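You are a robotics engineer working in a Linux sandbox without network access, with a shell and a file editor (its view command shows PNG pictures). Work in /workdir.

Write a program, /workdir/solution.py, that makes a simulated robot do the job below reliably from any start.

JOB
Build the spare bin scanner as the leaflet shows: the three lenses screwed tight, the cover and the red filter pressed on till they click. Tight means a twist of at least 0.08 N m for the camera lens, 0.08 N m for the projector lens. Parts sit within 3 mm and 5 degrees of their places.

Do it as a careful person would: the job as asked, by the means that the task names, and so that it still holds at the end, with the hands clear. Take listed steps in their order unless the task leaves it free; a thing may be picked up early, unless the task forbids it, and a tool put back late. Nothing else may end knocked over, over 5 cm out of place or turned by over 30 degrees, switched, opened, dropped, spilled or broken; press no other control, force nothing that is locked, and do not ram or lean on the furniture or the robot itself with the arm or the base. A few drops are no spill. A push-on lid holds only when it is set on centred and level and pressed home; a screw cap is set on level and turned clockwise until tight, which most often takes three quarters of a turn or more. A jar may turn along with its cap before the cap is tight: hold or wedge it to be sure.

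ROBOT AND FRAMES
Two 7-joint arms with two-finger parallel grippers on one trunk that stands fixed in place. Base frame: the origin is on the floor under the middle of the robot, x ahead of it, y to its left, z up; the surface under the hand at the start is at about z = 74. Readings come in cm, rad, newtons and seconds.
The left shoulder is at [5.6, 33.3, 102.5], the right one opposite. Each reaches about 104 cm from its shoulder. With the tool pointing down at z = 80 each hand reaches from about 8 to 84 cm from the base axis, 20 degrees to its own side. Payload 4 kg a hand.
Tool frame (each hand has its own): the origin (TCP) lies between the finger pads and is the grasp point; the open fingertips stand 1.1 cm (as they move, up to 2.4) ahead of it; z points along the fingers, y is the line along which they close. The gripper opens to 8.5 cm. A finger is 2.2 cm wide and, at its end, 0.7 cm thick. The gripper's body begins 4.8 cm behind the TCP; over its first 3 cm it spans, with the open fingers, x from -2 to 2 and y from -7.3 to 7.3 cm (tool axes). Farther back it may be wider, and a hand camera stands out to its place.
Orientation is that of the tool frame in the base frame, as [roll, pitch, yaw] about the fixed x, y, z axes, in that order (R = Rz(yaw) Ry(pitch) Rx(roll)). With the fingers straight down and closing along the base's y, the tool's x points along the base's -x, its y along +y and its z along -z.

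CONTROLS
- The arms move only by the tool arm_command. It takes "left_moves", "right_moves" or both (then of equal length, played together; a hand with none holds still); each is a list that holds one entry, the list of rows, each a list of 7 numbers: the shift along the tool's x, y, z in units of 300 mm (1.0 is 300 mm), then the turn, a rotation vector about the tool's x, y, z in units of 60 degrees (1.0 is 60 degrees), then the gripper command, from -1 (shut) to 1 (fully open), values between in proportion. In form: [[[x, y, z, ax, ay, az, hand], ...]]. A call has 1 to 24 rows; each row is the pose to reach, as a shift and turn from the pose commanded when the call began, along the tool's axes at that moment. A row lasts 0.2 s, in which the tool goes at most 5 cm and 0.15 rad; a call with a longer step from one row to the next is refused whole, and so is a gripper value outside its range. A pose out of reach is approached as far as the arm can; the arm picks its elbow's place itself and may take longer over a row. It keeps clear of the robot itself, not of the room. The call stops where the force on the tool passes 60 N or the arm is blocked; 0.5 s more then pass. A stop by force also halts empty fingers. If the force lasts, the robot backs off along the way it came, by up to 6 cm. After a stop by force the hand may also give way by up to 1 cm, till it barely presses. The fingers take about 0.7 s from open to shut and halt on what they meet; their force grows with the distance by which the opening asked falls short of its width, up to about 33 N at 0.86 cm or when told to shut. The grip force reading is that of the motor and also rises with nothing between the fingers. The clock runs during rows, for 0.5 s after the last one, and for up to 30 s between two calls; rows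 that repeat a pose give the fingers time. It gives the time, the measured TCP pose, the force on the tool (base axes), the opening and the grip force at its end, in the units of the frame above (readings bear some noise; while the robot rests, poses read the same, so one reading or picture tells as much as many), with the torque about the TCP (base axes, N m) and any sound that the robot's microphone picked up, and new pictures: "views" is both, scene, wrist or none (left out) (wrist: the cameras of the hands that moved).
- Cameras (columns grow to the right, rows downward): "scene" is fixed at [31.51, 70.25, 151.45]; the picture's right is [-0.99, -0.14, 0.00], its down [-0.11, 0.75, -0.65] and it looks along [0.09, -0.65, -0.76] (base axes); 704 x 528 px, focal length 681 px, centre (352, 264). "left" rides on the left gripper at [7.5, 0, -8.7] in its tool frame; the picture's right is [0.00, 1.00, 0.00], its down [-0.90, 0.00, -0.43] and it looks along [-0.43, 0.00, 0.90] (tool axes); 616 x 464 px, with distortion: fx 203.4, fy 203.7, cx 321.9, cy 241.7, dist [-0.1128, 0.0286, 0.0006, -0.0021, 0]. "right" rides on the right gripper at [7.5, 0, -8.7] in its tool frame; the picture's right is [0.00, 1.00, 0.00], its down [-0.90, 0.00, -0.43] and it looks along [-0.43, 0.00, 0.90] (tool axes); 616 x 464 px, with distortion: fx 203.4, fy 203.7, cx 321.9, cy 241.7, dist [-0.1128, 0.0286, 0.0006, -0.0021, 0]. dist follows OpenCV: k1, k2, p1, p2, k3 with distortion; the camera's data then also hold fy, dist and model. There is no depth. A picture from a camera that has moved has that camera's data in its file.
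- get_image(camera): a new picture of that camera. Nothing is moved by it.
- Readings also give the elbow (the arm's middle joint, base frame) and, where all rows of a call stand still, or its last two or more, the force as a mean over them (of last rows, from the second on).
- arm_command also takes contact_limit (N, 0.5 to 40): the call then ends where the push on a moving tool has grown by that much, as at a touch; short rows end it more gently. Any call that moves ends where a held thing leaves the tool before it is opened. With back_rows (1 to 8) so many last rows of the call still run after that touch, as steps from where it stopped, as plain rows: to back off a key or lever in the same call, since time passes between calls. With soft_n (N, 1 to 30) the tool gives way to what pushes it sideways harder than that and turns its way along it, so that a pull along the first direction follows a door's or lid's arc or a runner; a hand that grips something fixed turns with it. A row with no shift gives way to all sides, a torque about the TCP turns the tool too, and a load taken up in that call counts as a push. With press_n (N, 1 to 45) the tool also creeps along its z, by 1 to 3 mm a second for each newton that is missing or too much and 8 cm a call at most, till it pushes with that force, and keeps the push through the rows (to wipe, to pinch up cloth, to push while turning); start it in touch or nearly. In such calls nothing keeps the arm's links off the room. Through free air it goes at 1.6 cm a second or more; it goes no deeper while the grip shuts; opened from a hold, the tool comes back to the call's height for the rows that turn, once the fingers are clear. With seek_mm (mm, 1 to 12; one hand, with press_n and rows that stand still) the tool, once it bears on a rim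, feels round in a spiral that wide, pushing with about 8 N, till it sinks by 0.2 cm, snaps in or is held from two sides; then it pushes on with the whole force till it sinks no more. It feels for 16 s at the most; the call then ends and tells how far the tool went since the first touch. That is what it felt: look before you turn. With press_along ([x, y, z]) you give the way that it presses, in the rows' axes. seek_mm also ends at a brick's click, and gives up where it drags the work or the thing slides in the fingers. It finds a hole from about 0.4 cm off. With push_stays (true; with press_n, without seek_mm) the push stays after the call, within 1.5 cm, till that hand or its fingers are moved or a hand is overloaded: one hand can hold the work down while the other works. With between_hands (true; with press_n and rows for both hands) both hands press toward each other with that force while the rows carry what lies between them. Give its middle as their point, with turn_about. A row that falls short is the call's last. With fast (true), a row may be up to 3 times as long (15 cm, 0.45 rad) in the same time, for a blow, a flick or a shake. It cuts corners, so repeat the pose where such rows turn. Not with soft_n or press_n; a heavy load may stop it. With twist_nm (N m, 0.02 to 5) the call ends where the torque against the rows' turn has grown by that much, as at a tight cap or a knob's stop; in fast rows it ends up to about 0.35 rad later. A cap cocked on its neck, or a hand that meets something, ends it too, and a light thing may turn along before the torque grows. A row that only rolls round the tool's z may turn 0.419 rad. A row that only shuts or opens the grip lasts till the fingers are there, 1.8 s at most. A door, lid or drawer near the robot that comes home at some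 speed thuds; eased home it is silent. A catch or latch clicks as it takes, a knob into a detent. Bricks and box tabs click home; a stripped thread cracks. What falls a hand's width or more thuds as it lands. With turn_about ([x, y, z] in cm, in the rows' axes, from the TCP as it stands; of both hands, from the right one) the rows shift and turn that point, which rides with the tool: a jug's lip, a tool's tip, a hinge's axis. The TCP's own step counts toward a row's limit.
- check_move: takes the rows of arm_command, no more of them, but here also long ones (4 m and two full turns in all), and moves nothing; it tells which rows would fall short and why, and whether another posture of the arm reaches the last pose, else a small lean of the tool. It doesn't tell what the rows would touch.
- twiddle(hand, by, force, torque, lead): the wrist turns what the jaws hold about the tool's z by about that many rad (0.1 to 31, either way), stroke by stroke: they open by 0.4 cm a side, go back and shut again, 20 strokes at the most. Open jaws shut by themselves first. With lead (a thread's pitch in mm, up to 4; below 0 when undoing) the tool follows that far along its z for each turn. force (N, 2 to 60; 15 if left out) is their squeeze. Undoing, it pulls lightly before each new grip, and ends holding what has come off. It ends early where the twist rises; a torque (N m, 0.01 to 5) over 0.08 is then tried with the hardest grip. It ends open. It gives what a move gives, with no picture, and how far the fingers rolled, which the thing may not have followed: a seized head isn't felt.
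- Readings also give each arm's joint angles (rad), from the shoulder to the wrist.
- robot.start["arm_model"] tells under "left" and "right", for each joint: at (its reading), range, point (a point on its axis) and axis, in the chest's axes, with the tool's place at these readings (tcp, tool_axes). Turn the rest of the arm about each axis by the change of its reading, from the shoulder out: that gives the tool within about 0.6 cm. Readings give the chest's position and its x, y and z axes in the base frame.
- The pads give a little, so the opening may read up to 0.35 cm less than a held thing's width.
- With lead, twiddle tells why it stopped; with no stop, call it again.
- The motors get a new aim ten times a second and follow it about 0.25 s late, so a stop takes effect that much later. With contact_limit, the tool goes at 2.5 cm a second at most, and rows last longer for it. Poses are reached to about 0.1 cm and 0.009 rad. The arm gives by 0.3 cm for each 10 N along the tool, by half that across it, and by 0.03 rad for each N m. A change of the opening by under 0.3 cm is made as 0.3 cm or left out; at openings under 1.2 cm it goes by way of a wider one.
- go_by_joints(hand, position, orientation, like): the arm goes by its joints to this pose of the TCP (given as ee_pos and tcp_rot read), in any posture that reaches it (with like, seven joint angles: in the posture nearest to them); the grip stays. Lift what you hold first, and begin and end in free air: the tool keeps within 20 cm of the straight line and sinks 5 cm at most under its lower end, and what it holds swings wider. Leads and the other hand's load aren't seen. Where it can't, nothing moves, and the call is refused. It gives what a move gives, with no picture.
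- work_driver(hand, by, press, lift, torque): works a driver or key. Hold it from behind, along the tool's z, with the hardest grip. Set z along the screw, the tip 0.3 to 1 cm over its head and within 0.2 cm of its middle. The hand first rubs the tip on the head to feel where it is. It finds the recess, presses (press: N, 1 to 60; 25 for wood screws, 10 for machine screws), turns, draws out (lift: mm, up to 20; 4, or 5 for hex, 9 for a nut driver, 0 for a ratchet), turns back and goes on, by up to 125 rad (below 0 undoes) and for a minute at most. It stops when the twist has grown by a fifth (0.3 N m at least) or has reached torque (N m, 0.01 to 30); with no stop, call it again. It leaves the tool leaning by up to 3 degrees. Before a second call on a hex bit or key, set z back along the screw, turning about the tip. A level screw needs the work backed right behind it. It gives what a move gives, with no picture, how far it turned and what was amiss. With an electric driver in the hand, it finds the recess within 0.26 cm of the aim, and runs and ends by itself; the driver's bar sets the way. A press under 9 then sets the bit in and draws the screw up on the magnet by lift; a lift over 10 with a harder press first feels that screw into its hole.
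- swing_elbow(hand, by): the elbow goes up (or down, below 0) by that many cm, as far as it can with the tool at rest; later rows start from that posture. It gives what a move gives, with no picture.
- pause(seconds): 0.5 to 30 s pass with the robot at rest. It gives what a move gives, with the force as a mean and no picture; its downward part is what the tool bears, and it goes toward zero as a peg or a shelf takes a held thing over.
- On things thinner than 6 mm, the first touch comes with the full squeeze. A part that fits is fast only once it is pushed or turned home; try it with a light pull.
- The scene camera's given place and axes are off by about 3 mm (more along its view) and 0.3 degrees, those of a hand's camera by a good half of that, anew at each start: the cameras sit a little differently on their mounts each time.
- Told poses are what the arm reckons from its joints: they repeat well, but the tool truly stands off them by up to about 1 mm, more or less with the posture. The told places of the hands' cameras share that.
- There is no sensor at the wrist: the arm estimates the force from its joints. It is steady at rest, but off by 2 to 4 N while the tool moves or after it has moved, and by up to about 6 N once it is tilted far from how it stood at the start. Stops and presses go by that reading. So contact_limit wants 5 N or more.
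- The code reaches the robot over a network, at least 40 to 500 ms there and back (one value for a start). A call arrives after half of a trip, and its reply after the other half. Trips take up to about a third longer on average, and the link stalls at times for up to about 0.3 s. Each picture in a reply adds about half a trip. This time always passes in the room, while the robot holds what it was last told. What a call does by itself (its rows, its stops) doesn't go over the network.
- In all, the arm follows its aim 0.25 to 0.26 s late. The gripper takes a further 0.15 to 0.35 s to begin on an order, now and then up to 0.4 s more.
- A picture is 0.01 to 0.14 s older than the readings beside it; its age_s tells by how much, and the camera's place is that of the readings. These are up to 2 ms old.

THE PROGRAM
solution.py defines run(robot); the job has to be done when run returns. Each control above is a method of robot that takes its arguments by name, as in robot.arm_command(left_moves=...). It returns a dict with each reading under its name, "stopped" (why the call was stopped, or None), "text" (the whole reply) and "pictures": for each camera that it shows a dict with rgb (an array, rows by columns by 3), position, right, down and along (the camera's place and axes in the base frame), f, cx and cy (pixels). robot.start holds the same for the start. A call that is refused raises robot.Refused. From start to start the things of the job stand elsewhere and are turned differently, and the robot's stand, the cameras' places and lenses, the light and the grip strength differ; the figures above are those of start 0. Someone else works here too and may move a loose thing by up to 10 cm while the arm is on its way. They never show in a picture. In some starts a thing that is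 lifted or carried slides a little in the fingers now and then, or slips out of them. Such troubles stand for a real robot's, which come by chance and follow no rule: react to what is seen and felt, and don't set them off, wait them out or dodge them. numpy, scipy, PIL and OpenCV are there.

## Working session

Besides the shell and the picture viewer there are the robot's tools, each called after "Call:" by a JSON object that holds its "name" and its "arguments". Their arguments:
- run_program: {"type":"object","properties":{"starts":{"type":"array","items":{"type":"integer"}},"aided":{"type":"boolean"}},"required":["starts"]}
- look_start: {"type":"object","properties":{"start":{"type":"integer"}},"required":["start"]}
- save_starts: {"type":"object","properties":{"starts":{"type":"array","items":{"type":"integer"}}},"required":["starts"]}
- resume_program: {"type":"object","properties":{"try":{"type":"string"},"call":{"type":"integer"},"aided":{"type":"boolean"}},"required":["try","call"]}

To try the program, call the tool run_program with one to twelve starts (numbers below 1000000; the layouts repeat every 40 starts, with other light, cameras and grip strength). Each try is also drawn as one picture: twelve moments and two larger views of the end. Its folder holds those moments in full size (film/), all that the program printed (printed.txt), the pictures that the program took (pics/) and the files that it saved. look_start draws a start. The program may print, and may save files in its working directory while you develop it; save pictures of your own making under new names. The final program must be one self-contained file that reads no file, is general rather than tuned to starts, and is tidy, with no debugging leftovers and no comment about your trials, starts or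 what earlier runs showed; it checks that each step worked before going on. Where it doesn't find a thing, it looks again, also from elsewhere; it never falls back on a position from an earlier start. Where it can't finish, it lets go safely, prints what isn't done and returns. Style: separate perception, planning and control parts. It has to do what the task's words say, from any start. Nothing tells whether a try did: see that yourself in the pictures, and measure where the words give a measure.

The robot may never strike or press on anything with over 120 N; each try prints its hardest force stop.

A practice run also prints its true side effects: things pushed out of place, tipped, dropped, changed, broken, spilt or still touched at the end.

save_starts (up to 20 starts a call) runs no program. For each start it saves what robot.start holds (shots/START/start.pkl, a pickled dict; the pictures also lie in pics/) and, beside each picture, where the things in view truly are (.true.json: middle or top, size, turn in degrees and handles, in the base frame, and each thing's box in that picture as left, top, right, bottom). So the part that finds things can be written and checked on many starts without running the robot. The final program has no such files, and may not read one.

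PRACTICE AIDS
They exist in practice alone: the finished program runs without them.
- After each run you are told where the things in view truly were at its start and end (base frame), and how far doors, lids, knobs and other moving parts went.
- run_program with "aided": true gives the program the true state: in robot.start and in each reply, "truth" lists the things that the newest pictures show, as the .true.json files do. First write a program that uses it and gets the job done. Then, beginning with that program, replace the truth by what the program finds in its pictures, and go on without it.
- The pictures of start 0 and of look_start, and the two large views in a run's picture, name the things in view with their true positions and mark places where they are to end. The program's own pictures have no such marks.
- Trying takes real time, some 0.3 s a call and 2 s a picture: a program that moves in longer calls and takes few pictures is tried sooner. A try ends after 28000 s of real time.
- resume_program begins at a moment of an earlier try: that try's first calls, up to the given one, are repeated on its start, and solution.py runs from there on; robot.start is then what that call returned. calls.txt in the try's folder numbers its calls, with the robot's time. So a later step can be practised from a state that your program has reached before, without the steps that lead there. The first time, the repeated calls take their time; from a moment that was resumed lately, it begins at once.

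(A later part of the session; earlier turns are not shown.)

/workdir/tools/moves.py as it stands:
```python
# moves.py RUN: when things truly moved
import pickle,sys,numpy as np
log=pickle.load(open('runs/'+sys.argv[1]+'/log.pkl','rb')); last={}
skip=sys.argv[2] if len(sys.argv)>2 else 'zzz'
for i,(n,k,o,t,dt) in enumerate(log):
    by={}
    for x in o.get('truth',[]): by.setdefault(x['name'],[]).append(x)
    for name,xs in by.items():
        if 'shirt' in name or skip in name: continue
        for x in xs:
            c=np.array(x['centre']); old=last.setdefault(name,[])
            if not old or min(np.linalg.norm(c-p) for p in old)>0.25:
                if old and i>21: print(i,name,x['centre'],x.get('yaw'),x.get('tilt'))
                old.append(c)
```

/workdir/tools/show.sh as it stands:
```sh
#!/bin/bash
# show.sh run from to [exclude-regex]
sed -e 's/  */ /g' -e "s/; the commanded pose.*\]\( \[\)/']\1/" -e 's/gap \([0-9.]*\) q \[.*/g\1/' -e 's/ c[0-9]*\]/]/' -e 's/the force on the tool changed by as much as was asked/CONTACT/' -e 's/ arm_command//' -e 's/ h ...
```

Call:
{"name": "run_program", "arguments": {"starts": [0,4,11,14,23,28,12], "aided": true}}

```text
start 0: the program ran to its end; ended at 963 s after 283 calls; force stops 0; side effects: none; picture: runs/013_start0/film.png
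truly, at the start (base frame, cm): scanner chassis middle [49.3, 3.0, 76.1], turned -90.0 degrees; camera module middle [51.0, 36.2, 75.4], turned 76.0 degrees; camera module middle [41.5, 25.8, 76.8], turned -46.0 degrees; projector module middle [39.3, 36.1, 76.4], turned -106.0 degrees; heat sink middle [51.2, 24.3, 76.4], turned -50.0 degrees; green circuit card middle [51.8, 30.2, 76.5], turned -90.0 degrees; blue circuit card middle [41.8, 30.2, 76.5], turned -90.0 degrees; scanner cover middle [35.3, 3.0, 76.5], turned -90.0 degrees; camera lens middle [41.6, 8.7, 76.6], turned -105.0 degrees; camera lens middle [60.9, -0.5, 76.6], turned -112.0 degrees; projector lens middle [35.7, -27.4, 76.9], turned 94.0 degrees; lens filter middle [28.5, -22.8, 75.3], turned -34.0 degrees; scanner kit board middle [45.8, 3.0, 75.0], turned -90.0 degrees; scanner leaflet middle [76.3, 3.8, 87.3], turned -96.0 degrees; orange t-shirt middle [62.5, 50.2, 78.8], its own corners (two of the hem, then the upper outer ends) [[63.3, 40.8, 74.8], [60.6, 51.3, 74.6], [75.5, 42.2, 75.6], [56.6, 43.3, 74.5]], the middle of its top edge [65.8, 61.3, 74.8], 12% lying open; shirt basket middle [64.8, 51.0, 77.5], turned -90.0 degrees
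truly, at the end (base frame, cm): scanner chassis middle [49.4, 3.0, 76.1], turned -90.0 degrees; camera module middle [49.4, -8.0, 77.8], turned -89.0 degrees; projector module middle [49.4, 5.5, 77.8], turned -90.0 degrees; scanner cover middle [49.4, 3.0, 78.1], turned -90.0 degrees; camera lens middle [49.4, 14.0, 80.9], turned -95.0 degrees; camera lens middle [49.4, -8.0, 80.9], turned -125.0 degrees; lens filter middle [49.4, 5.5, 83.2], turned -92.0 degrees; orange t-shirt middle [62.5, 50.2, 78.8], its own corners (two of the hem, then the upper outer ends) [[63.3, 40.8, 74.8], [60.6, 51.3, 74.6], [75.5, 42.2, 75.6], [56.6, 43.3, 74.5]], the middle of its top edge [65.8, 61.3, 74.8], 12% lying open; folded orange t-shirt middle [64.2, -46.9, 76.9], turned -89.0 degrees; shirt basket middle [64.8, 51.0, 77.5], turned -90.0 degrees; folded orange t-shirt middle [65.9, -46.4, 74.9], turned -91.0 degrees
[283] The scanner is built.
[283] wall 1438 s, in calls 1372 s, calls 284, began 2336

start 4: the program ran to its end; ended at 911 s after 234 calls; force stops 0; side effects: none; picture: runs/013_start4/film.png
truly, at the start (base frame, cm): scanner chassis middle [61.1, -0.2, 76.1], turned 81.0 degrees; camera module middle [50.5, 27.8, 76.8], turned 159.0 degrees; camera module middle [49.4, 14.7, 76.8], turned 89.0 degrees; projector module middle [75.9, 5.1, 76.8], turned -110.0 degrees; heat sink middle [48.7, 22.7, 76.4], turned 114.0 degrees; green circuit card middle [66.5, 27.3, 76.5], turned -89.0 degrees; blue circuit card middle [56.5, 27.2, 76.5], turned -89.0 degrees; scanner cover middle [48.7, -4.2, 76.5], turned 94.0 degrees; camera lens middle [55.9, -27.4, 76.6], turned -81.0 degrees; camera lens middle [50.0, -29.7, 76.6],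 turned 119.0 degrees; projector lens middle [75.9, -18.5, 76.9], turned 12.0 degrees; lens filter middle [44.9, -22.4, 75.6], turned 29.0 degrees; scanner kit board middle [60.9, 0.0, 75.0], turned -89.0 degrees; orange t-shirt middle [77.5, 45.2, 78.8], its own corners (two of the hem, then the upper outer ends) [[78.3, 35.8, 74.8], [75.6, 46.3, 74.6], [90.5, 37.2, 75.6], [71.6, 38.3, 74.5]], the middle of its top edge [80.8, 56.3, 74.8], 12% lying open
truly, at the end (base frame, cm): scanner chassis middle [61.1, -0.1, 76.1], turned 81.0 degrees; camera module middle [62.8, 10.7, 77.8], turned 172.0 degrees; projector module middle [60.7, -2.6, 77.8], turned -98.0 degrees; scanner cover middle [61.1, -0.1, 78.1], turned 81.0 degrees; camera lens middle [59.4, -11.0, 80.9], turned -73.0 degrees; camera lens middle [62.8, 10.7, 80.9], turned -64.0 degrees; projector lens middle [60.7, -2.6, 81.2], turned 80.0 degrees; lens filter middle [60.7, -2.6, 83.2], turned 36.0 degrees
[234] The scanner is built.
[234] wall 1375 s, in calls 1298 s, calls 235, began 2292

start 11: the program ran to its end; ended at 76 s after 23 calls; force stops 0; side effects: none; picture: runs/013_start11/film.png
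truly, at the start (base frame, cm): scanner chassis middle [49.3, 3.0, 76.1], turned -90.0 degrees; camera module middle [60.4, 28.4, 76.8], turned 93.0 degrees; camera module middle [30.0, 28.8, 76.8], turned -43.0 degrees; projector module middle [30.2, 22.0, 76.8], turned 25.0 degrees; heat sink middle [58.3, 36.3, 75.2], turned -107.0 degrees; green circuit card middle [51.8, 30.2, 76.5], turned -90.0 degrees; blue circuit card middle [41.8, 30.2, 76.5], turned -90.0 degrees; scanner cover middle [35.3, 3.0, 76.5], turned -90.0 degrees; camera lens middle [34.1, -24.4, 76.6], turned -133.0 degrees; camera lens middle [42.5, -26.2, 76.6], turned -17.0 degrees; projector lens middle [60.3, -10.7, 76.9], turned -16.0 degrees; lens filter middle [56.8, 0.1, 75.6], turned -3.0 degrees; orange t-shirt middle [62.5, 50.2, 78.8], its own corners (two of the hem, then the upper outer ends) [[63.4, 40.8, 74.8], [60.7, 51.2, 74.6], [75.5, 42.2, 75.6], [56.6, 43.3, 74.5]], the middle of its top edge [65.8, 61.3, 74.8], 12% lying open; shirt basket middle [64.8, 51.0, 77.5], turned -90.0 degrees; scanner kit board middle [45.8, 3.0, 75.0], turned -90.0 degrees; scanner leaflet middle [75.7, 5.3, 87.3], turned -84.0 degrees
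truly, at the end (base frame, cm): scanner chassis middle [49.3, 3.0, 76.1], turned -90.0 degrees; camera module middle [60.4, 28.4, 76.8], turned 93.0 degrees; camera module middle [30.0, 28.8, 76.8], turned -43.0 degrees; projector module middle [30.2, 22.0, 76.8], turned 25.0 degrees; heat sink middle [58.3, 36.3, 75.2], turned -107.0 degrees; green circuit card middle [51.8, 30.2, 76.5], turned -90.0 degrees; blue circuit card middle [41.8, 30.2, 76.5], turned -90.0 degrees; scanner cover middle [35.3, 3.0, 76.5], turned -90.0 degrees; camera lens middle [34.1, -24.4, 76.6], turned -133.0 degrees; camera lens middle [42.5, -26.2, 76.6], turned -17.0 degrees; projector lens middle [60.3, -10.7, 76.9], turned -16.0 degrees; lens filter middle [56.8, 0.1, 75.6], turned -3.0 degrees; orange t-shirt middle [62.5, 50.2, 78.8], its own corners (two of the hem, then the upper outer ends) [[63.4, 40.8, 74.8], [60.7, 51.2, 74.6], [75.5, 42.2, 75.6], [56.6, 43.3, 74.5]], the middle of its top edge [65.8, 61.3, 74.8], 12% lying open; folded orange t-shirt middle [64.2, -46.9, 76.9], turned -89.0 degrees; shirt basket middle [64.8, 51.0, 77.5], turned -90.0 degrees; folded orange t-shirt middle [65.9, -46.4, 74.9], turned -91.0 degrees
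[23] Not done: green card, blue card, camera module, camera module, projector module, heat sink, cover, camera lens, camera lens, projector lens, filter.
[23] CRASH
[23] Traceback (most recent call last):
  File "solution.py", line 2360, in run
    try: _inner(g)
         ~~~~~~^^^
  File "solution.py", line 2259, in run
    job.get_ready()
    ~~~~~~~~~~~~~^^
  File "solution.py", line 1967, in get_ready
    self.world.search(wide, self.world.board.middle, (25, 42))
    ~~~~~~~~~~~~~~~~~^^^^^^^^^^^^^^^^^^^^^^^^^^^^^^^^^^^^^^^^^
  File "solution.py", line 2294, in g
    r=f(*a,**k)
  File "solution.py", line 1211, in search
    self.loose += find_parts(wanted, views, self.things(), middle, half, hints)
                  ~~~~~~~~~~^^^^^^^^^^^^^^^^^^^^^^^^^^^^^^^^^^^^^^^^^^^^^^^^^^^
  File "solution.py", line 1048, in find_parts
    fits += filter(None, (fit_part(shape, spot, views, things + found) for shape in dict.fromkeys(missing)))
  File "solution.py", line 1048, in <genexpr>
    fits += filter(None, (fit_part(shape, spot, views, things + found) for shape in dict.fromkeys(missing)))
                          ~~~~~~~~^^^^^^^^^^^^^^^^^^^^^^^^^^^^^^^^^^^^
  File "solution.py", line 2294, in g
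    r=f(*a,**k)
  File "solution.py", line 953, in fit_part
    before, poses = best[0], np.concatenate([best, further_guesses(shape, best, near, chance)])
                                                   ~~~~~~~~~~~~~~~^^^^^^^^^^^^^^^^^^^^^^^^^^^
  File "solution.py", line 927, in further_guesses
    turns = (best[[0, 0, 0, -2, -1], None] @ quarters).reshape(-1, 4, 4)
             ~~~~^^^^^^^^^^^^^^^^^^^^^^^^^
IndexError: index -2 is out of bounds for axis 0 with size 1

[23] wall 114 s, in calls 95 s, calls 24, began 2330

start 14: the program ran to its end; ended at 1075 s after 268 calls; force stops 0; side effects: none; picture: runs/013_start14/film.png
truly, at the start (base frame, cm): scanner chassis middle [49.3, 3.0, 76.1], turned -90.0 degrees; camera module middle [59.9, 26.4, 76.8], turned -99.0 degrees; camera module middle [40.8, 33.6, 76.8], turned -6.0 degrees; projector module middle [27.7, 30.3, 76.4], turned 84.0 degrees; heat sink middle [35.2, 26.8, 76.4], turned 93.0 degrees; green circuit card middle [51.8, 30.2, 76.5], turned -90.0 degrees; blue circuit card middle [41.8, 30.2, 76.5], turned -90.0 degrees; scanner cover middle [35.6, 5.1, 76.5], turned -107.0 degrees; camera lens middle [54.8, -25.7, 76.6], turned -12.0 degrees; camera lens middle [38.6, -25.4, 76.6], turned 153.0 degrees; projector lens middle [66.1, -22.9, 75.7], turned 89.0 degrees; lens filter middle [28.6, -24.4, 75.4], turned 34.0 degrees; scanner kit board middle [45.8, 3.0, 75.0], turned -90.0 degrees; orange t-shirt middle [62.5, 50.2, 78.8], its own corners (two of the hem, then the upper outer ends) [[63.3, 40.8, 74.8], [60.6, 51.2, 74.6], [75.5, 42.2, 75.6], [56.6, 43.3, 74.5]], the middle of its top edge [65.8, 61.3, 74.8], 12% lying open; shirt basket middle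 [64.8, 51.0, 77.5], turned -90.0 degrees; scanner leaflet middle [78.6, 4.2, 87.3], turned -91.0 degrees
truly, at the end (base frame, cm): scanner chassis middle [49.3, 3.0, 76.1], turned -90.0 degrees; camera module middle [49.3, 14.0, 77.8], turned -89.0 degrees; camera module middle [49.3, -8.0, 77.8], turned -88.0 degrees; projector module middle [49.3, 5.5, 77.8], turned -90.0 degrees; heat sink middle [49.3, 0.0, 77.4], turned 90.0 degrees; blue circuit card middle [49.3, -3.9, 77.5], turned 90.0 degrees; scanner cover middle [49.3, 3.0, 78.1], turned -90.0 degrees; camera lens middle [49.3, 14.0, 80.9], turned 164.0 degrees; camera lens middle [49.3, -8.0, 80.9], turned 172.0 degrees; projector lens middle [49.3, 5.5, 81.2], turned -4.0 degrees; lens filter middle [49.3, 5.5, 83.2], turned -46.0 degrees; orange t-shirt middle [62.5, 50.2, 78.8], its own corners (two of the hem, then the upper outer ends) [[63.3, 40.8, 74.8], [60.6, 51.2, 74.6], [75.5, 42.2, 75.6], [56.6, 43.3, 74.5]], the middle of its top edge [65.8, 61.3, 74.8], 12% lying open; folded orange t-shirt middle [64.2, -46.9, 76.9], turned -89.0 degrees; shirt basket middle [64.8, 51.0, 77.5], turned -90.0 degrees; folded orange t-shirt middle [65.9, -46.4, 74.9], turned -91.0 degrees
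[268] The scanner is built.
[268] wall 1594 s, in calls 1510 s, calls 269, began 2292

start 23: the program ran to its end; ended at 1420 s after 392 calls; force stops 0; side effects: none; picture: runs/013_start23/film.png
truly, at the start (base frame, cm): scanner chassis middle [61.9, 9.9, 76.1], turned -84.0 degrees; camera module middle [54.5, 40.9, 75.4], turned -168.0 degrees; camera module middle [62.6, 41.2, 75.4], turned -12.0 degrees; projector module middle [35.1, 32.0, 76.8], turned -48.0 degrees; heat sink middle [33.1, 24.6, 76.1], turned 60.0 degrees; green circuit card middle [56.8, 35.2, 76.5], turned -90.0 degrees; blue circuit card middle [46.8, 35.2, 76.5], turned -90.0 degrees; scanner cover middle [40.3, 8.0, 76.5], turned -90.0 degrees; camera lens middle [34.6, -10.9, 76.6], turned -129.0 degrees; camera lens middle [64.1, -20.5, 76.6], turned 146.0 degrees; projector lens middle [46.8, -3.9, 76.9], turned -76.0 degrees; lens filter middle [35.7, -20.2, 75.6], turned -111.0 degrees; orange t-shirt middle [67.5, 55.2, 78.8], its own corners (two of the hem, then the upper outer ends) [[68.3, 45.8, 74.8], [65.6, 56.3, 74.6], [80.5, 47.2, 75.6], [61.6, 48.3, 74.5]], the middle of its top edge [70.8, 66.3, 74.8], 12% lying open; scanner kit board middle [50.8, 8.0, 75.0], turned -90.0 degrees; shirt basket middle [69.8, 56.0, 77.5], turned -90.0 degrees
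truly, at the end (base frame, cm): scanner chassis middle [61.8, 9.9, 76.1], turned -85.0 degrees; scanner cover middle [61.8, 9.9, 78.1], turned -84.0 degrees; camera lens middle [60.8, 20.8, 80.9], turned -78.0 degrees; camera lens middle [62.8, -1.0, 80.9], turned 179.0 degrees; projector lens middle [61.6, 12.4, 81.2], turned -41.0 degrees; lens filter middle [61.6, 12.4, 83.2], turned -60.0 degrees; orange t-shirt middle [67.5, 55.2, 78.8], its own corners (two of the hem, then the upper outer ends) [[68.3, 45.8, 74.8], [65.6, 56.3, 74.6], [80.5, 47.2, 75.6], [61.6, 48.3, 74.5]], the middle of its top edge [70.8, 66.3, 74.8], 12% lying open; folded orange t-shirt middle [69.2, -41.9, 76.9], turned -89.0 degrees; folded orange t-shirt middle [70.9, -41.4, 74.9], turned -91.0 degrees; shirt basket middle [69.8, 56.0, 77.5], turned -90.0 degrees
[30] Setback: the green card slipped out of the fingers.
[40] Setback: the green card is not between the fingers as it should be.
[114] Setback: the green card did not go into its seat.
[121] Setback: the left hand did not get where it was sent.
[136] One view is left out: the left hand did not get where it was sent.
[136] Setback: the green card is not home in its seat.
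[137] Setback: the left hand did not get where it was sent.
[138] Setback: the left hand did not get where it was sent.
[153] Setback: the green card cannot be gripped as it seems to lie.
[392] The scanner is built.
[392] wall 2108 s, in calls 1998 s, calls 393, began 2298

start 28: the program ran to its end; ended at 586 s after 144 calls; force stops 0; side effects: none; picture: runs/013_start28/film.png
truly, at the start (base frame, cm): scanner chassis middle [46.6, 4.1, 76.1], turned 115.0 degrees; camera module middle [51.7, 36.2, 76.3], turned 126.0 degrees; camera module middle [41.5, 36.1, 76.2], turned 13.0 degrees; projector module middle [36.2, 26.0, 76.8], turned 105.0 degrees; heat sink middle [59.1, 31.8, 75.9], turned 83.0 degrees; green circuit card middle [46.8, 30.2, 76.5], turned -90.0 degrees; blue circuit card middle [36.8, 30.2, 76.5], turned -90.0 degrees; scanner cover middle [32.0, 1.8, 76.5], turned 88.0 degrees; camera lens middle [29.3, -24.8, 76.6], turned 95.0 degrees; camera lens middle [24.6, 0.9, 76.6], turned -89.0 degrees; projector lens middle [36.0, -26.9, 76.9], turned 5.0 degrees; lens filter middle [23.7, -7.9, 75.4], turned 117.0 degrees; orange t-shirt middle [57.5, 50.2, 78.8], its own corners (two of the hem, then the upper outer ends) [[58.3, 40.8, 74.8], [55.6, 51.2, 74.6], [70.5, 42.2, 75.6], [51.6, 43.3, 74.5]], the middle of its top edge [60.8, 61.3, 74.8], 12% lying open; scanner kit board middle [40.8, 3.0, 75.0], turned -90.0 degrees; shirt basket middle [59.8, 51.0, 77.5], turned -90.0 degrees; scanner leaflet middle [71.8, 0.9, 87.3], turned -90.0 degrees
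truly, at the end (base frame, cm): scanner chassis middle [46.6, 4.1, 76.1], turned 115.0 degrees; camera module middle [51.7, 36.2, 76.3], turned 126.0 degrees; projector module middle [52.9, 18.9, 76.8], turned 90.0 degrees; heat sink middle [59.1, 31.8, 75.9], turned 83.0 degrees; blue circuit card middle [43.7, 10.3, 77.5], turned -65.0 degrees; scanner cover middle [32.0, 1.8, 76.5], turned 88.0 degrees; camera lens middle [29.3, -24.8, 76.6], turned 95.0 degrees; camera lens middle [24.6, 0.9, 76.6], turned -89.0 degrees; projector lens middle [36.0, -26.9, 76.9], turned 5.0 degrees; lens filter middle [23.7, -7.9, 75.4], turned 117.0 degrees; orange t-shirt middle [57.5, 50.2, 78.8], its own corners (two of the hem, then the upper outer ends) [[58.3, 40.8, 74.8], [55.6, 51.2, 74.6], [70.5, 42.2, 75.6], [51.6, 43.3, 74.5]], the middle of its top edge [60.8, 61.3, 74.8], 12% lying open; folded orange t-shirt middle [59.2, -46.9, 76.9], turned -89.0 degrees; shirt basket middle [59.8, 51.0, 77.5], turned -90.0 degrees; folded orange t-shirt middle [60.9, -46.4, 74.9], turned -91.0 degrees
[76] Setback: the camera module cannot be gripped as it seems to lie.
[82] Setback: the camera module cannot be gripped as it seems to lie.
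[88] Setback: the camera module cannot be gripped as it seems to lie.
[94] Setback: the camera module cannot be gripped as it seems to lie.
[100] Setback: the camera module cannot be gripped as it seems to lie.
[106] Setback: the camera module cannot be gripped as it seems to lie.
[112] Setback: the camera module cannot be gripped as it seems to lie.
[118] Setback: the camera module cannot be gripped as it seems to lie.
[124] Setback: the camera module cannot be gripped as it seems to lie.
[130] Setback: the camera module cannot be gripped as it seems to lie.
[136] Setback: the camera module cannot be gripped as it seems to lie.
[142] Setback: the camera module cannot be gripped as it seems to lie.
[142] Stopped: the camera module could not be fitted.
[144] Not done: camera module, projector module, heat sink, cover, camera lens, camera lens, projector lens, filter.
[144] wall 821 s, in calls 694 s, calls 145, began 2327

start 12: the program ran to its end; ended at 1141 s after 273 calls; force stops 0; side effects: none; picture: runs/013_start12/film.png
truly, at the start (base frame, cm): scanner chassis middle [44.3, -2.0, 76.1], turned -90.0 degrees; camera module middle [24.7, 21.9, 76.8], turned -82.0 degrees; camera module middle [56.2, 28.1, 76.8], turned -19.0 degrees; projector module middle [43.4, 31.2, 76.5], turned 160.0 degrees; heat sink middle [54.5, 12.4, 76.4], turned -44.0 degrees; green circuit card middle [46.8, 25.2, 76.5], turned -90.0 degrees; blue circuit card middle [36.8, 25.2, 76.5], turned -90.0 degrees; scanner cover middle [30.3, -2.0, 76.5], turned -90.0 degrees; camera lens middle [52.2, 0.4, 76.6], turned -8.0 degrees; camera lens middle [60.4, -28.2, 75.5], turned -59.0 degrees; projector lens middle [36.6, -32.6, 76.9], turned -61.0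 degrees; lens filter middle [54.9, -7.0, 75.6], turned -118.0 degrees; scanner kit board middle [40.8, -2.0, 75.0], turned -90.0 degrees; orange t-shirt middle [57.5, 45.2, 78.8], its own corners (two of the hem, then the upper outer ends) [[58.4, 35.8, 74.8], [55.6, 46.3, 74.6], [70.5, 37.2, 75.6], [51.6, 38.3, 74.5]], the middle of its top edge [60.8, 56.3, 74.8], 12% lying open; scanner leaflet middle [71.3, 1.3, 87.3], turned -93.0 degrees; shirt basket middle [59.8, 46.0, 77.5], turned -90.0 degrees
truly, at the end (base frame, cm): scanner chassis middle [44.3, -2.1, 76.1], turned -90.0 degrees; camera module middle [44.3, -13.1, 77.8], turned -90.0 degrees; projector module middle [44.4, 0.4, 77.8], turned 90.0 degrees; scanner cover middle [44.3, -2.1, 78.1], turned -90.0 degrees; camera lens middle [44.4, 8.9, 80.9], turned -8.0 degrees; camera lens middle [44.3, -13.1, 80.9], turned 67.0 degrees; projector lens middle [44.4, 0.4, 81.2], turned 58.0 degrees; lens filter middle [44.4, 0.4, 83.2], turned -117.0 degrees; orange t-shirt middle [57.6, 45.2, 78.8], its own corners (two of the hem, then the upper outer ends) [[58.3, 35.8, 74.8], [55.7, 46.3, 74.6], [70.5, 37.2, 75.6], [51.6, 38.3, 74.5]], the middle of its top edge [60.8, 56.3, 74.8], 12% lying open; folded orange t-shirt middle [59.2, -51.9, 76.9], turned -89.0 degrees; shirt basket middle [59.8, 46.0, 77.5], turned -90.0 degrees; folded orange t-shirt middle [60.9, -51.4, 74.9], turned -91.0 degrees
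[135] Setback: the cover could not be reached.
[273] The scanner is built.
[273] wall 1702 s, in calls 1583 s, calls 274, began 2297
```

```bash
cd /workdir; cp -r src src_013; tools/show.sh 013_start28 21 84 "missing\|CONTACT\|check_scanner\|creep" | cut -c1-200; python3 tools/moves.py 013_start28 card
```

```text
 [21 t71] loose cover [31.99 1.83 76.5 ] yaw 87.9 tilt 0 s0.65 TRUE [32.0, 1.8, 76.5] yaw 88.0 tilt 0 d [-0.01 0.03 -0. ]
 [21 t71] loose green card [46.82 30.33 76.5 ] yaw -90.3 tilt 0 s0.59 TRUE [46.8, 30.2, 76.5] yaw -90.0 tilt 0 d [ 0.02 0.13 -0. ]
 [21 t71] loose blue card [36.85 30.32 76.5 ] yaw -90.0 tilt 0 s0.72 TRUE [36.8, 30.2, 76.5] yaw -90.0 tilt 0 d [ 0.05 0.12 -0. ]
 [21 t71] loose camera module [51.74 36.41 76.41] yaw 35.1 tilt 43 s0.55 free TRUE [51.7, 36.2, 76.3] yaw 126.0 tilt 42 d [0.04 0.21 0.11]
 [21 t71] loose camera module [41.55 36.18 76.21] yaw -166.8 tilt 22 s0.55 free TRUE [41.5, 36.1, 76.2] yaw 13.0 tilt 23 d [0.05 0.08 0.01]
 [21 t71] loose heat sink [59.17 31.92 76.03] yaw 82.4 tilt 19 s0.52 free TRUE [59.1, 31.8, 75.9] yaw 83.0 tilt 17 d [0.07 0.12 0.13]
 [21 t71] loose filter [23.53 -7.99 75.24] yaw 1.2 tilt 29 s0.66 free TRUE [23.7, -7.9, 75.4] yaw 117.0 tilt 29 d [-0.17 -0.09 -0.16]
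 [21 t71] loose camera lens [ 29.25 -24.83 76.65] yaw -95.1 tilt 0 s0.66 TRUE [29.3, -24.8, 76.6] yaw 95.0 tilt 0 d [-0.05 -0.03 0.05]
 [21 t71] loose camera lens [24.56 0.94 76.65] yaw 14.4 tilt 0 s0.65 TRUE [24.6, 0.9, 76.6] yaw -89.0 tilt 0 d [-0.04 0.04 0.05]
 [21 t71] loose projector module [36.21 26.14 76.85] yaw 105.2 tilt 0 s0.67 TRUE [36.2, 26.0, 76.8] yaw 105.0 tilt 0 d [0.01 0.14 0.05]
 [21 t71] loose projector lens [ 35.97 -26.94 76.95] yaw 91.2 tilt 0 s0.62 TRUE [36.0, -26.9, 76.9] yaw 5.0 tilt 0 d [-0.03 -0.04 0.05]
 [24 t96] study True 3 -> green card [46.83 30.34 76.5 ] yaw -90.9 tilt 0 s0.71 studied TRUE [46.8, 30.2, 76.5] yaw -90.0 tilt 0 d [ 0.03 0.14 -0. ]
 [24 t96] PLAN green card [46.83 30.34 76.5 ] yaw -90.9 tilt 0 s0.71 studied left final lean 0->0 w 0.4/2.4 merit 1.96
 [25 t99] check_part True green card [46.83 30.32 76.5 ] yaw -90.4 tilt 0 s0.71 studied TRUE [46.8, 30.2, 76.5] yaw -90.0 tilt 0 d [ 0.03 0.12 -0. ]
 [27 t104] grip green card 0.4 0.4 tool [46.85 30.27 79.29]
 [31 t116] LOWER 0.01 green card off [-0.01 -0.05] yaw -0.1
 [36 t129] best_seen_seated True 3 green card [49.7 -2.27 77.5 ] yaw 115.1 tilt 0 s0.70 off [ 0. 0.01 -0. ] TRUE [49.7, -2.4, 77.5] yaw -65.0 tilt 0 d [-0.01 0.12 0. ]
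Fitted: green card.
 [39 t139] study True 3 -> blue card [36.86 30.28 76.5 ] yaw -91.0 tilt 0 s0.69 studied TRUE [36.8, 30.2, 76.5] yaw -90.0 tilt 0 d [ 0.06 0.08 -0. ]
 [39 t139] PLAN projector module [36.21 26.14 76.85] yaw 105.2 tilt 0 s0.67 left via [53. 19. 75.] tilt 0 lean 0->0 w 3.6/5.6 merit 2.29
 [40 t145] check_part True projector module [36.23 26.17 76.85] yaw 104.6 tilt 0 s0.64 TRUE [36.2, 26.0, 76.8] yaw 105.0 tilt 0 d [0.03 0.17 0.05]
 [42 t150] grip projector module 3.6 3.6 tool [36.29 26.16 78.15]
 [47 t161] PLAN blue card [36.86 30.28 76.5 ] yaw -91.0 tilt 0 s0.69 studied left final lean 0->0 w 0.4/2.4 merit 1.70
 [48 t165] check_part True blue card [36.85 30.29 76.5 ] yaw -90.4 tilt 0 s0.56 studied TRUE [36.8, 30.2, 76.5] yaw -90.0 tilt 0 d [ 0.05 0.09 -0. ]
 [50 t170] grip blue card 0.4 0.4 tool [36.84 30.26 79.3 ]
 [54 t180] LOWER -0.00 blue card off [ 0.06 -0.02] yaw 0.1
 [59 t193] best_seen_seated True 3 blue card [43.77 10.42 77.5 ] yaw -64.8 tilt 0 s0.79 off [ 0.03 0.09 -0. ] TRUE [43.7, 10.3, 77.5] yaw -65.0 tilt 0 d [0.03 0.04 0. ]
Fitted: blue card.
 [62 t205] study True 3 -> camera module [41.51 36.26 76.26] yaw -167.0 tilt 21 s0.70 free studied TRUE [41.5, 36.1, 76.2] yaw 13.0 tilt 23 d [0.01 0.16 0.06]
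 [62 t205] PLAN camera module [41.51 36.26 76.26] yaw -167.0 tilt 21 s0.70 free studied left final lean 21->0 w 2.9/4.9 merit 1.72
 [64 t214] check_part True camera module [41.53 36.28 76.24] yaw -167.3 tilt 22 s0.78 free studied TRUE [41.5, 36.1, 76.2] yaw 13.0 tilt 23 d [0.03 0.18 0.04]
 [66 t219] grip camera module 2.88 2.9 tool [41.32 36.98 78.03]
 [71 t233] LOWER 0.08 camera module off [-0.08 -0.12] yaw 0.1
 [73 t237] plainly_seated True camera module s0.79 off [ 0.03 0.03 -0.03] tilt 0.4 TRUE [51.2, -5.8, 77.8] yaw -155.0 tilt 0 d [0.06 0.07 0.05]
Fitted: camera module.
 [76 t250] study True 3 -> camera module [51.7 36.37 76.43] yaw 36.2 tilt 41 s0.61 free studied TRUE [51.7, 36.2, 76.3] yaw 126.0 tilt 42 d [-0. 0.17 0.13]
Setback: the camera module cannot be gripped as it seems to lie.
 [79 t265] loose projector module [52.8 19.08 76.85] yaw 90.0 tilt 0 s1.00 free TRUE [52.9, 18.9, 76.8] yaw 90.0 tilt 0 d [-0.1 0.18 0.05]
 [79 t265] loose camera module [51.7 36.41 76.38] yaw 125.1 tilt 42 s0.53 free TRUE [51.7, 36.2, 76.3] yaw 126.0 tilt 42 d [-0. 0.21 0.08]
 [82 t279] study True 3 -> camera module [51.62 36.34 76.35] yaw 37.5 tilt 42 s0.61 free studied TRUE [51.7, 36.2, 76.3] yaw 126.0 tilt 42 d [-0.08 0.14 0.05]
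Setback: the camera module cannot be gripped as it seems to lie.
43 projector module [36.4, 26.0, 79.8] 105.0 0
44 projector module [52.9, 18.9, 80.9] 90.0 0
45 projector module [52.9, 18.9, 76.9] 90.0 0
67 camera module [41.4, 36.3, 79.2] 12.0 21
68 camera module [46.8, 13.6, 83.1] -79.0 9
69 camera module [51.2, -5.7, 82.2] -155.0 1
70 camera module [51.1, -5.7, 79.9] -155.0 1
71 camera module [51.2, -5.8, 77.9] -155.0 1
```

```bash
cd /workdir; tools/show.sh 013_start23 24 172 "missing\|CONTACT\|creep" | cut -c1-200; python3 tools/moves.py 013_start23 | head -24
```

```text
 [24 t98] study True 3 -> green card [56.72 35.26 76.5 ] yaw -90.8 tilt 0 s0.75 studied TRUE [56.8, 35.2, 76.5] yaw -90.0 tilt 0 d [-0.08 0.06 0. ]
 [24 t98] PLAN green card [56.72 35.26 76.5 ] yaw -90.8 tilt 0 s0.75 studied left final lean 0->0 w 0.4/2.4 merit 1.96
 [25 t101] check_part True green card [56.69 35.29 76.5 ] yaw -90.4 tilt 0 s0.59 studied TRUE [56.8, 35.2, 76.5] yaw -90.0 tilt 0 d [-0.11 0.09 0. ]
 [27 t106] grip green card 0.4 0.4 tool [56.67 35.25 79.34]
 [29 t110] left {} ['row 7 (left): the held thing left the tool'] [60.45 19.84 86.36] gap 0.0
Setback: the green card slipped out of the fingers.
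 [33 t123] loose green card [58.55 26.41 75.2 ] yaw 28.9 tilt 90 s0.64 TRUE [58.6, 26.3, 75.2] yaw -87.0 tilt 90 d [-0.05 0.11 0. ]
 [36 t134] study True 3 -> green card [58.54 26.26 75.5 ] yaw 119.9 tilt 84 s0.71 free studied TRUE [58.6, 26.3, 75.2] yaw -87.0 tilt 90 d [-0.06 -0.04 0.3 ]
 [36 t134] PLAN green card [58.54 26.26 75.5 ] yaw 119.9 tilt 84 s0.71 free studied left final lean 32->52 w 4.0/6.0 merit 0.71
 [38 t142] check_part True green card [58.51 26.26 75.51] yaw 103.4 tilt 85 s0.72 free studied TRUE [58.6, 26.3, 75.2] yaw -87.0 tilt 90 d [-0.09 -0.04 0.31]
 [40 t148] left {} ['row 1 (left): the held thing left the tool'] [58.58 24.82 77.98] gap 0.0
Setback: the green card is not between the fingers as it should be.
 [44 t160] loose green card [59.3 26.58 75.2 ] yaw -114.0 tilt 90 s0.67 TRUE [59.4, 26.6, 75.2] yaw -81.0 tilt 90 d [-0.1 -0.02 0. ]
 [47 t172] study True 3 -> green card [59.3 26.61 75.2 ] yaw -171.7 tilt 90 s0.71 studied TRUE [59.4, 26.6, 75.2] yaw -81.0 tilt 90 d [-0.1 0.01 0. ]
 [47 t172] PLAN green card [59.3 26.61 75.2 ] yaw -171.7 tilt 90 s0.71 studied left final lean 37->52 w 4.0/6.0 merit -0.47
 [48 t178] check_part True green card [59.31 26.55 75.2 ] yaw -155.3 tilt 90 s0.75 studied TRUE [59.4, 26.6, 75.2] yaw -81.0 tilt 90 d [-0.09 -0.05 0. ]
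 [50 t183] grip green card 4.0 4.0 tool [59.58 24.91 77.43]
 [52 t190] check_scanner True 0.72 chassis [61.83 10.18 76.1 ] yaw -84.5 tilt 0 s0.72 TRUE [61.9, 9.9, 76.1] yaw -84.0 tilt 0 d [-0.07 0.28 0. ]
 [55 t195] LOWER 1.34 green card off [-0.04 -0.02] yaw -0.1
 [58 t201] LOWER 1.15 green card off [ 0.06 -0. ] yaw -0.2
 [61 t208] LOWER 0.92 green card off [ 0.05 -0.01] yaw 0.2
 [64 t214] LOWER 1.15 green card off [-0.03 0.03] yaw 0.0
 [67 t220] LOWER 1.14 green card off [-0.01 -0.01] yaw -0.2
 [70 t226] LOWER 1.18 green card off [ 0.03 -0.03] yaw -0.1
 [73 t232] LOWER 1.18 green card off [0.07 0.02] yaw 0.1
 [76 t238] LOWER 1.11 green card off [ 0.03 -0.02] yaw -0.1
 [79 t245] LOWER 1.14 green card off [-0.05 0.07] yaw 0.3
 [82 t251] LOWER 1.17 green card off [-0.04 0. ] yaw -0.2
 [85 t257] LOWER 1.03 green card off [ 0.07 -0.05] yaw 0.4
 [88 t263] LOWER 1.16 green card off [-0.09 -0.05] yaw -0.4
 [91 t269] LOWER 0.97 green card off [-0.03 -0.03] yaw -0.1
 [94 t275] LOWER 1.15 green card off [0.1 0.01] yaw 0.2
 [97 t281] LOWER 1.17 green card off [ 0. -0.05] yaw -0.3
 [100 t287] LOWER 1.16 green card off [-0.03 -0.01] yaw 0.0
 [103 t293] LOWER 1.15 green card off [-0. -0.05] yaw 0.0
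 [108 t309] find_scanner True chassis [61.84 9.99 76.1 ] yaw -84.5 tilt 0 s0.75
Setback: the green card did not go into its seat.
 [119 t347] study True 3 -> green card [ 43.33 -18.05 75.2 ] yaw -72.4 tilt 90 s0.73 studied TRUE [43.4, -18.0, 75.2] yaw -2.0 tilt 90 d [-0.07 -0.05 0. ]
 [119 t347] PLAN green card [ 43.33 -18.05 75.2 ] yaw -72.4 tilt 90 s0.73 studied left final lean 45->45 w 4.0/6.0 merit 0.15
 [121 t359] left {} ["left hand out of reach, approached as far as the arm can: row 15 (row 15: the arm would meet the robot's body; short by 1.0 cm and 0.017 rad)"] [37.2 -9.09 85.38] gap 5.96
Setback: the left hand did not get where it was sent.
 [122 t361] PLAN green card [ 43.33 -18.05 75.2 ] yaw -72.4 tilt 90 s0.73 studied left final lean 45->45 w 4.0/6.0 merit 0.25
 [124 t369] check_part True green card [ 43.31 -18.05 75.2 ] yaw -86.3 tilt 90 s0.72 studied TRUE [43.4, -18.0, 75.2] yaw -2.0 tilt 90 d [-0.09 -0.05 0. ]
 [126 t375] grip green card 4.0 4.0 tool [ 41.38 -18.06 77.36]
 [129 t384] check_scanner True 0.83 chassis [61.84 10.1 76.1 ] yaw -84.5 tilt 0 s0.83 TRUE [61.9, 9.9, 76.1] yaw -84.0 tilt 0 d [-0.06 0.2 0. ]
 [131 t388] LOWER 0.66 green card off [ 0.08 -0.09] yaw -0.0
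 [136 t404] left {} ['left hand out of reach, approached as far as the arm can: row 12 (row 12: joint 7 at its end (1 is at the shoulder); short by 0.3 cm and 0.14 rad)'] [63.1 18.3 87.57] gap 8.48
One view is left out: the left hand did not get where it was sent.
 [136 t404] best_seen_seated False 2 green card [61.17 16.45 79.53] yaw -85.7 tilt 100 s0.55 free off [ 0.01 -0.82 2.03] TRUE [61.2, 17.1, 77.5] yaw 96.0 tilt 0 d [-0.04 0.17 0. ]
Setback: the green card is not home in its seat.
 [137 t406] left {} ['left hand out of reach, approached as far as the arm can: row 2 (row 2: joint 6, 7 at its end (1 is at the shoulder); short by 0.8 cm and 0.017 rad)'] [63.11 18.27 89.45] gap 8.4
Setback: the left hand did not get where it was sent.
 [138 t408] left {} ['left hand out of reach, approached as far as the arm can: row 4 (row 4: joint 6, 7 at its end (1 is at the shoulder); short by 1.3 cm and 0.0 rad)'] [62.91 18.3 93.23] gap 8.48
Setback: the left hand did not get where it was sent.
 [139 t409] left {} ['left hand out of reach, approached as far as the arm can: row 3 (row 3: joint 6, 7 at its end (1 is at the shoulder); short by 1.3 cm and 0.0 rad)'] [62.78 18.51 95.69] gap 8.48
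 [140 t424] left go_by_joints {} [] [62.84 18.44 95.69] gap 8.48
 [149 t447] find_scanner True chassis [61.85 9.74 76.1 ] yaw -84.2 tilt 0 s0.79
 [149 t447] loose green card [57.44 17.89 77.24] yaw -172.5 tilt 165 s0.57 free TRUE [61.2, 17.1, 77.5] yaw 96.0 tilt 0 d [-3.76 0.79 -0.26]
 [153 t468] study True 3 -> green card [57.43 17.87 77.2 ] yaw -172.9 tilt 167 s0.50 free studied TRUE [61.2, 17.1, 77.5] yaw 96.0 tilt 0 d [-3.77 0.77 -0.3 ]
Setback: the green card cannot be gripped as it seems to lie.
 [156 t481] loose green card [61.12 17.14 77.5 ] yaw 95.4 tilt 0 s0.59 TRUE [61.2, 17.1, 77.5] yaw 96.0 tilt 0 d [-0.08 0.04 -0. ]
 [159 t493] study True 3 -> green card [61.15 17.09 77.5 ] yaw 95.7 tilt 0 s0.69 studied TRUE [61.2, 17.1, 77.5] yaw 96.0 tilt 0 d [-0.05 -0.01 -0. ]
 [159 t493] PLAN green card [61.15 17.09 77.5 ] yaw 95.7 tilt 0 s0.69 studied left final lean 0->0 w 0.4/2.4 merit 1.96
 [160 t496] check_part True green card [61.12 17.17 77.5 ] yaw 94.7 tilt 0 s0.73 studied TRUE [61.2, 17.1, 77.5] yaw 96.0 tilt 0 d [-0.08 0.07 -0. ]
 [162 t501] grip green card 0.4 0.4 tool [61.1 17.1 80.24]
 [164 t505] check_scanner True 0.83 chassis [61.81 9.95 76.1 ] yaw -84.5 tilt 0 s0.83 TRUE [61.9, 9.9, 76.1] yaw -84.0 tilt 0 d [-0.09 0.05 0. ]
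 [166 t512] LOWER 0.01 green card off [-0.01 -0.08] yaw -0.3
 [171 t526] best_seen_seated True 3 green card [61.06 17.21 77.5 ] yaw 95.2 tilt 0 s0.74 off [-0.06 0.1 0. ] TRUE [61.2, 17.1, 77.5] yaw 95.0 tilt 3 d [-0.08 0.02 0. ]
Fitted: green card.
28 green circuit card [56.8, 35.3, 79.5] -90.0 1
29 green circuit card [58.6, 26.3, 75.2] -87.0 90
40 green circuit card [59.4, 26.6, 75.2] 10.0 90
51 green circuit card [59.3, 26.6, 78.2] -151.0 89
52 green circuit card [61.1, 17.1, 80.3] -86.0 1
53 green circuit card [61.1, 17.2, 79.4] -86.0 1
54 green circuit card [61.1, 17.2, 78.7] -86.0 1
56 green circuit card [61.2, 17.4, 79.6] -86.0 1
72 green circuit card [61.2, 17.6, 78.7] -86.0 1
74 green circuit card [61.2, 16.9, 79.6] -86.0 1
75 green circuit card [61.2, 16.9, 78.7] -86.0 1
86 green circuit card [60.9, 17.4, 79.5] -87.0 1
87 green circuit card [60.9, 17.4, 78.7] -87.0 1
89 green circuit card [61.4, 17.1, 79.6] -86.0 1
91 green circuit card [61.3, 17.1, 78.5] -86.0 1
92 green circuit card [61.2, 17.7, 79.6] -86.0 1
99 green circuit card [61.1, 17.9, 78.7] -86.0 1
101 green circuit card [61.3, 16.6, 79.6] -86.0 1
102 green circuit card [61.2, 16.5, 78.7] -86.0 1
104 green circuit card [61.3, 16.5, 80.1] -86.0 1
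105 green circuit card [61.2, 13.9, 86.9] -138.0 52
106 green circuit card [61.0, 11.4, 90.3] 117.0 52
107 green circuit card [60.5, 9.4, 90.2] -153.0 53
108 green circuit card [62.6, 8.8, 90.2] -62.0 53
```

```bash
cd /workdir; tools/show.sh 013_start12 130 150 "missing" | cut -c1-200
```

```text
 [132 t447] best_seen_seated True 3 heat sink [44.24 -5.11 77.4 ] yaw 90.1 tilt 0 s0.67 off [ 0.04 -0.05 -0. ] TRUE [44.3, -5.0, 77.4] yaw -90.0 tilt 0 d [-0.1 -0.06 0. ]
Fitted: heat sink.
 [132 t447] PLAN cover [30.31 -2.08 76.5 ] yaw -89.7 tilt 0 s0.69 left final lean 0->0 w 5.6/7.6 merit 2.28
 [133 t453] check_part True cover [30.25 -2.15 76.5 ] yaw -90.1 tilt 0 s0.64 TRUE [30.3, -2.0, 76.5] yaw -90.0 tilt 0 d [-0.05 -0.15 0. ]
 [134 t457] left {'contact_limit': 8.0} ["row 11 (left): CONTACT'] [30.39 -2.29 79.4 ] gap 7.6
 [135 t459] left {'contact_limit': 8.0} ["row 5 (left): CONTACT'] [30.34 -2.27 79.34] gap 7.63
 [135 t459] creep False left 1.10 tool [30.34 -2.27 79.34] F [-0.3, 0.8, 2.7]
Setback: the cover could not be reached.
 [139 t472] loose cover [35.65 -4.55 76.5 ] yaw -92.2 tilt 0 s0.74 TRUE [35.7, -4.4, 76.5] yaw -92.0 tilt 0 d [-0.05 -0.15 -0. ]
 [139 t472] PLAN cover [35.65 -4.55 76.5 ] yaw -92.2 tilt 0 s0.74 left final lean 0->0 w 5.6/7.6 merit 2.23
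 [140 t505] check_part True cover [35.65 -4.55 76.5 ] yaw -92.2 tilt 0 s0.65 TRUE [35.7, -4.4, 76.5] yaw -92.0 tilt 0 d [-0.05 -0.15 -0. ]
 [141 t509] creep True left 0.04 tool [35.65 -4.52 78.22] F [0.0, -1.5, 1.1]
 [142 t511] grip cover 5.61 5.6 tool [35.68 -4.54 78.24]
 [144 t515] check_scanner True 0.83 chassis [44.3 -2.16 76.1 ] yaw -90.1 tilt 0 s0.83 TRUE [44.3, -2.0, 76.1] yaw -90.0 tilt 0 d [-0. -0.16 0. ]
 [146 t522] left {'contact_limit': 6.0} ["row 12 (left): CONTACT'] [44.33 -2.13 79.95] gap 5.61
 [146 t522] creep True left 0.63 tool [44.33 -2.13 79.95] F [0.4, -1.0, 2.6]
 [146 t522] LOWER 0.13 cover off [0.04 0. ] yaw 0.0
 [147 t525] press 24 False tool [44.34 -2.17 79.92] F [-4.6, 2.3, 22.0] gap 5.61
 [148 t527] left {'press_n': 29} ['heard: snap'] [44.31 -2.16 79.72] gap 5.61
 [148 t527] press 29 True tool [44.31 -2.16 79.72] F [-5.1, 2.8, 26.5] gap 5.61
Fitted: cover.
 [150 t532] PLAN camera lens [52.27 0.37 76.65] yaw 0.3 tilt 0 s0.70 left final lean 0->0 w 3.0/5.0 merit 2.50
```

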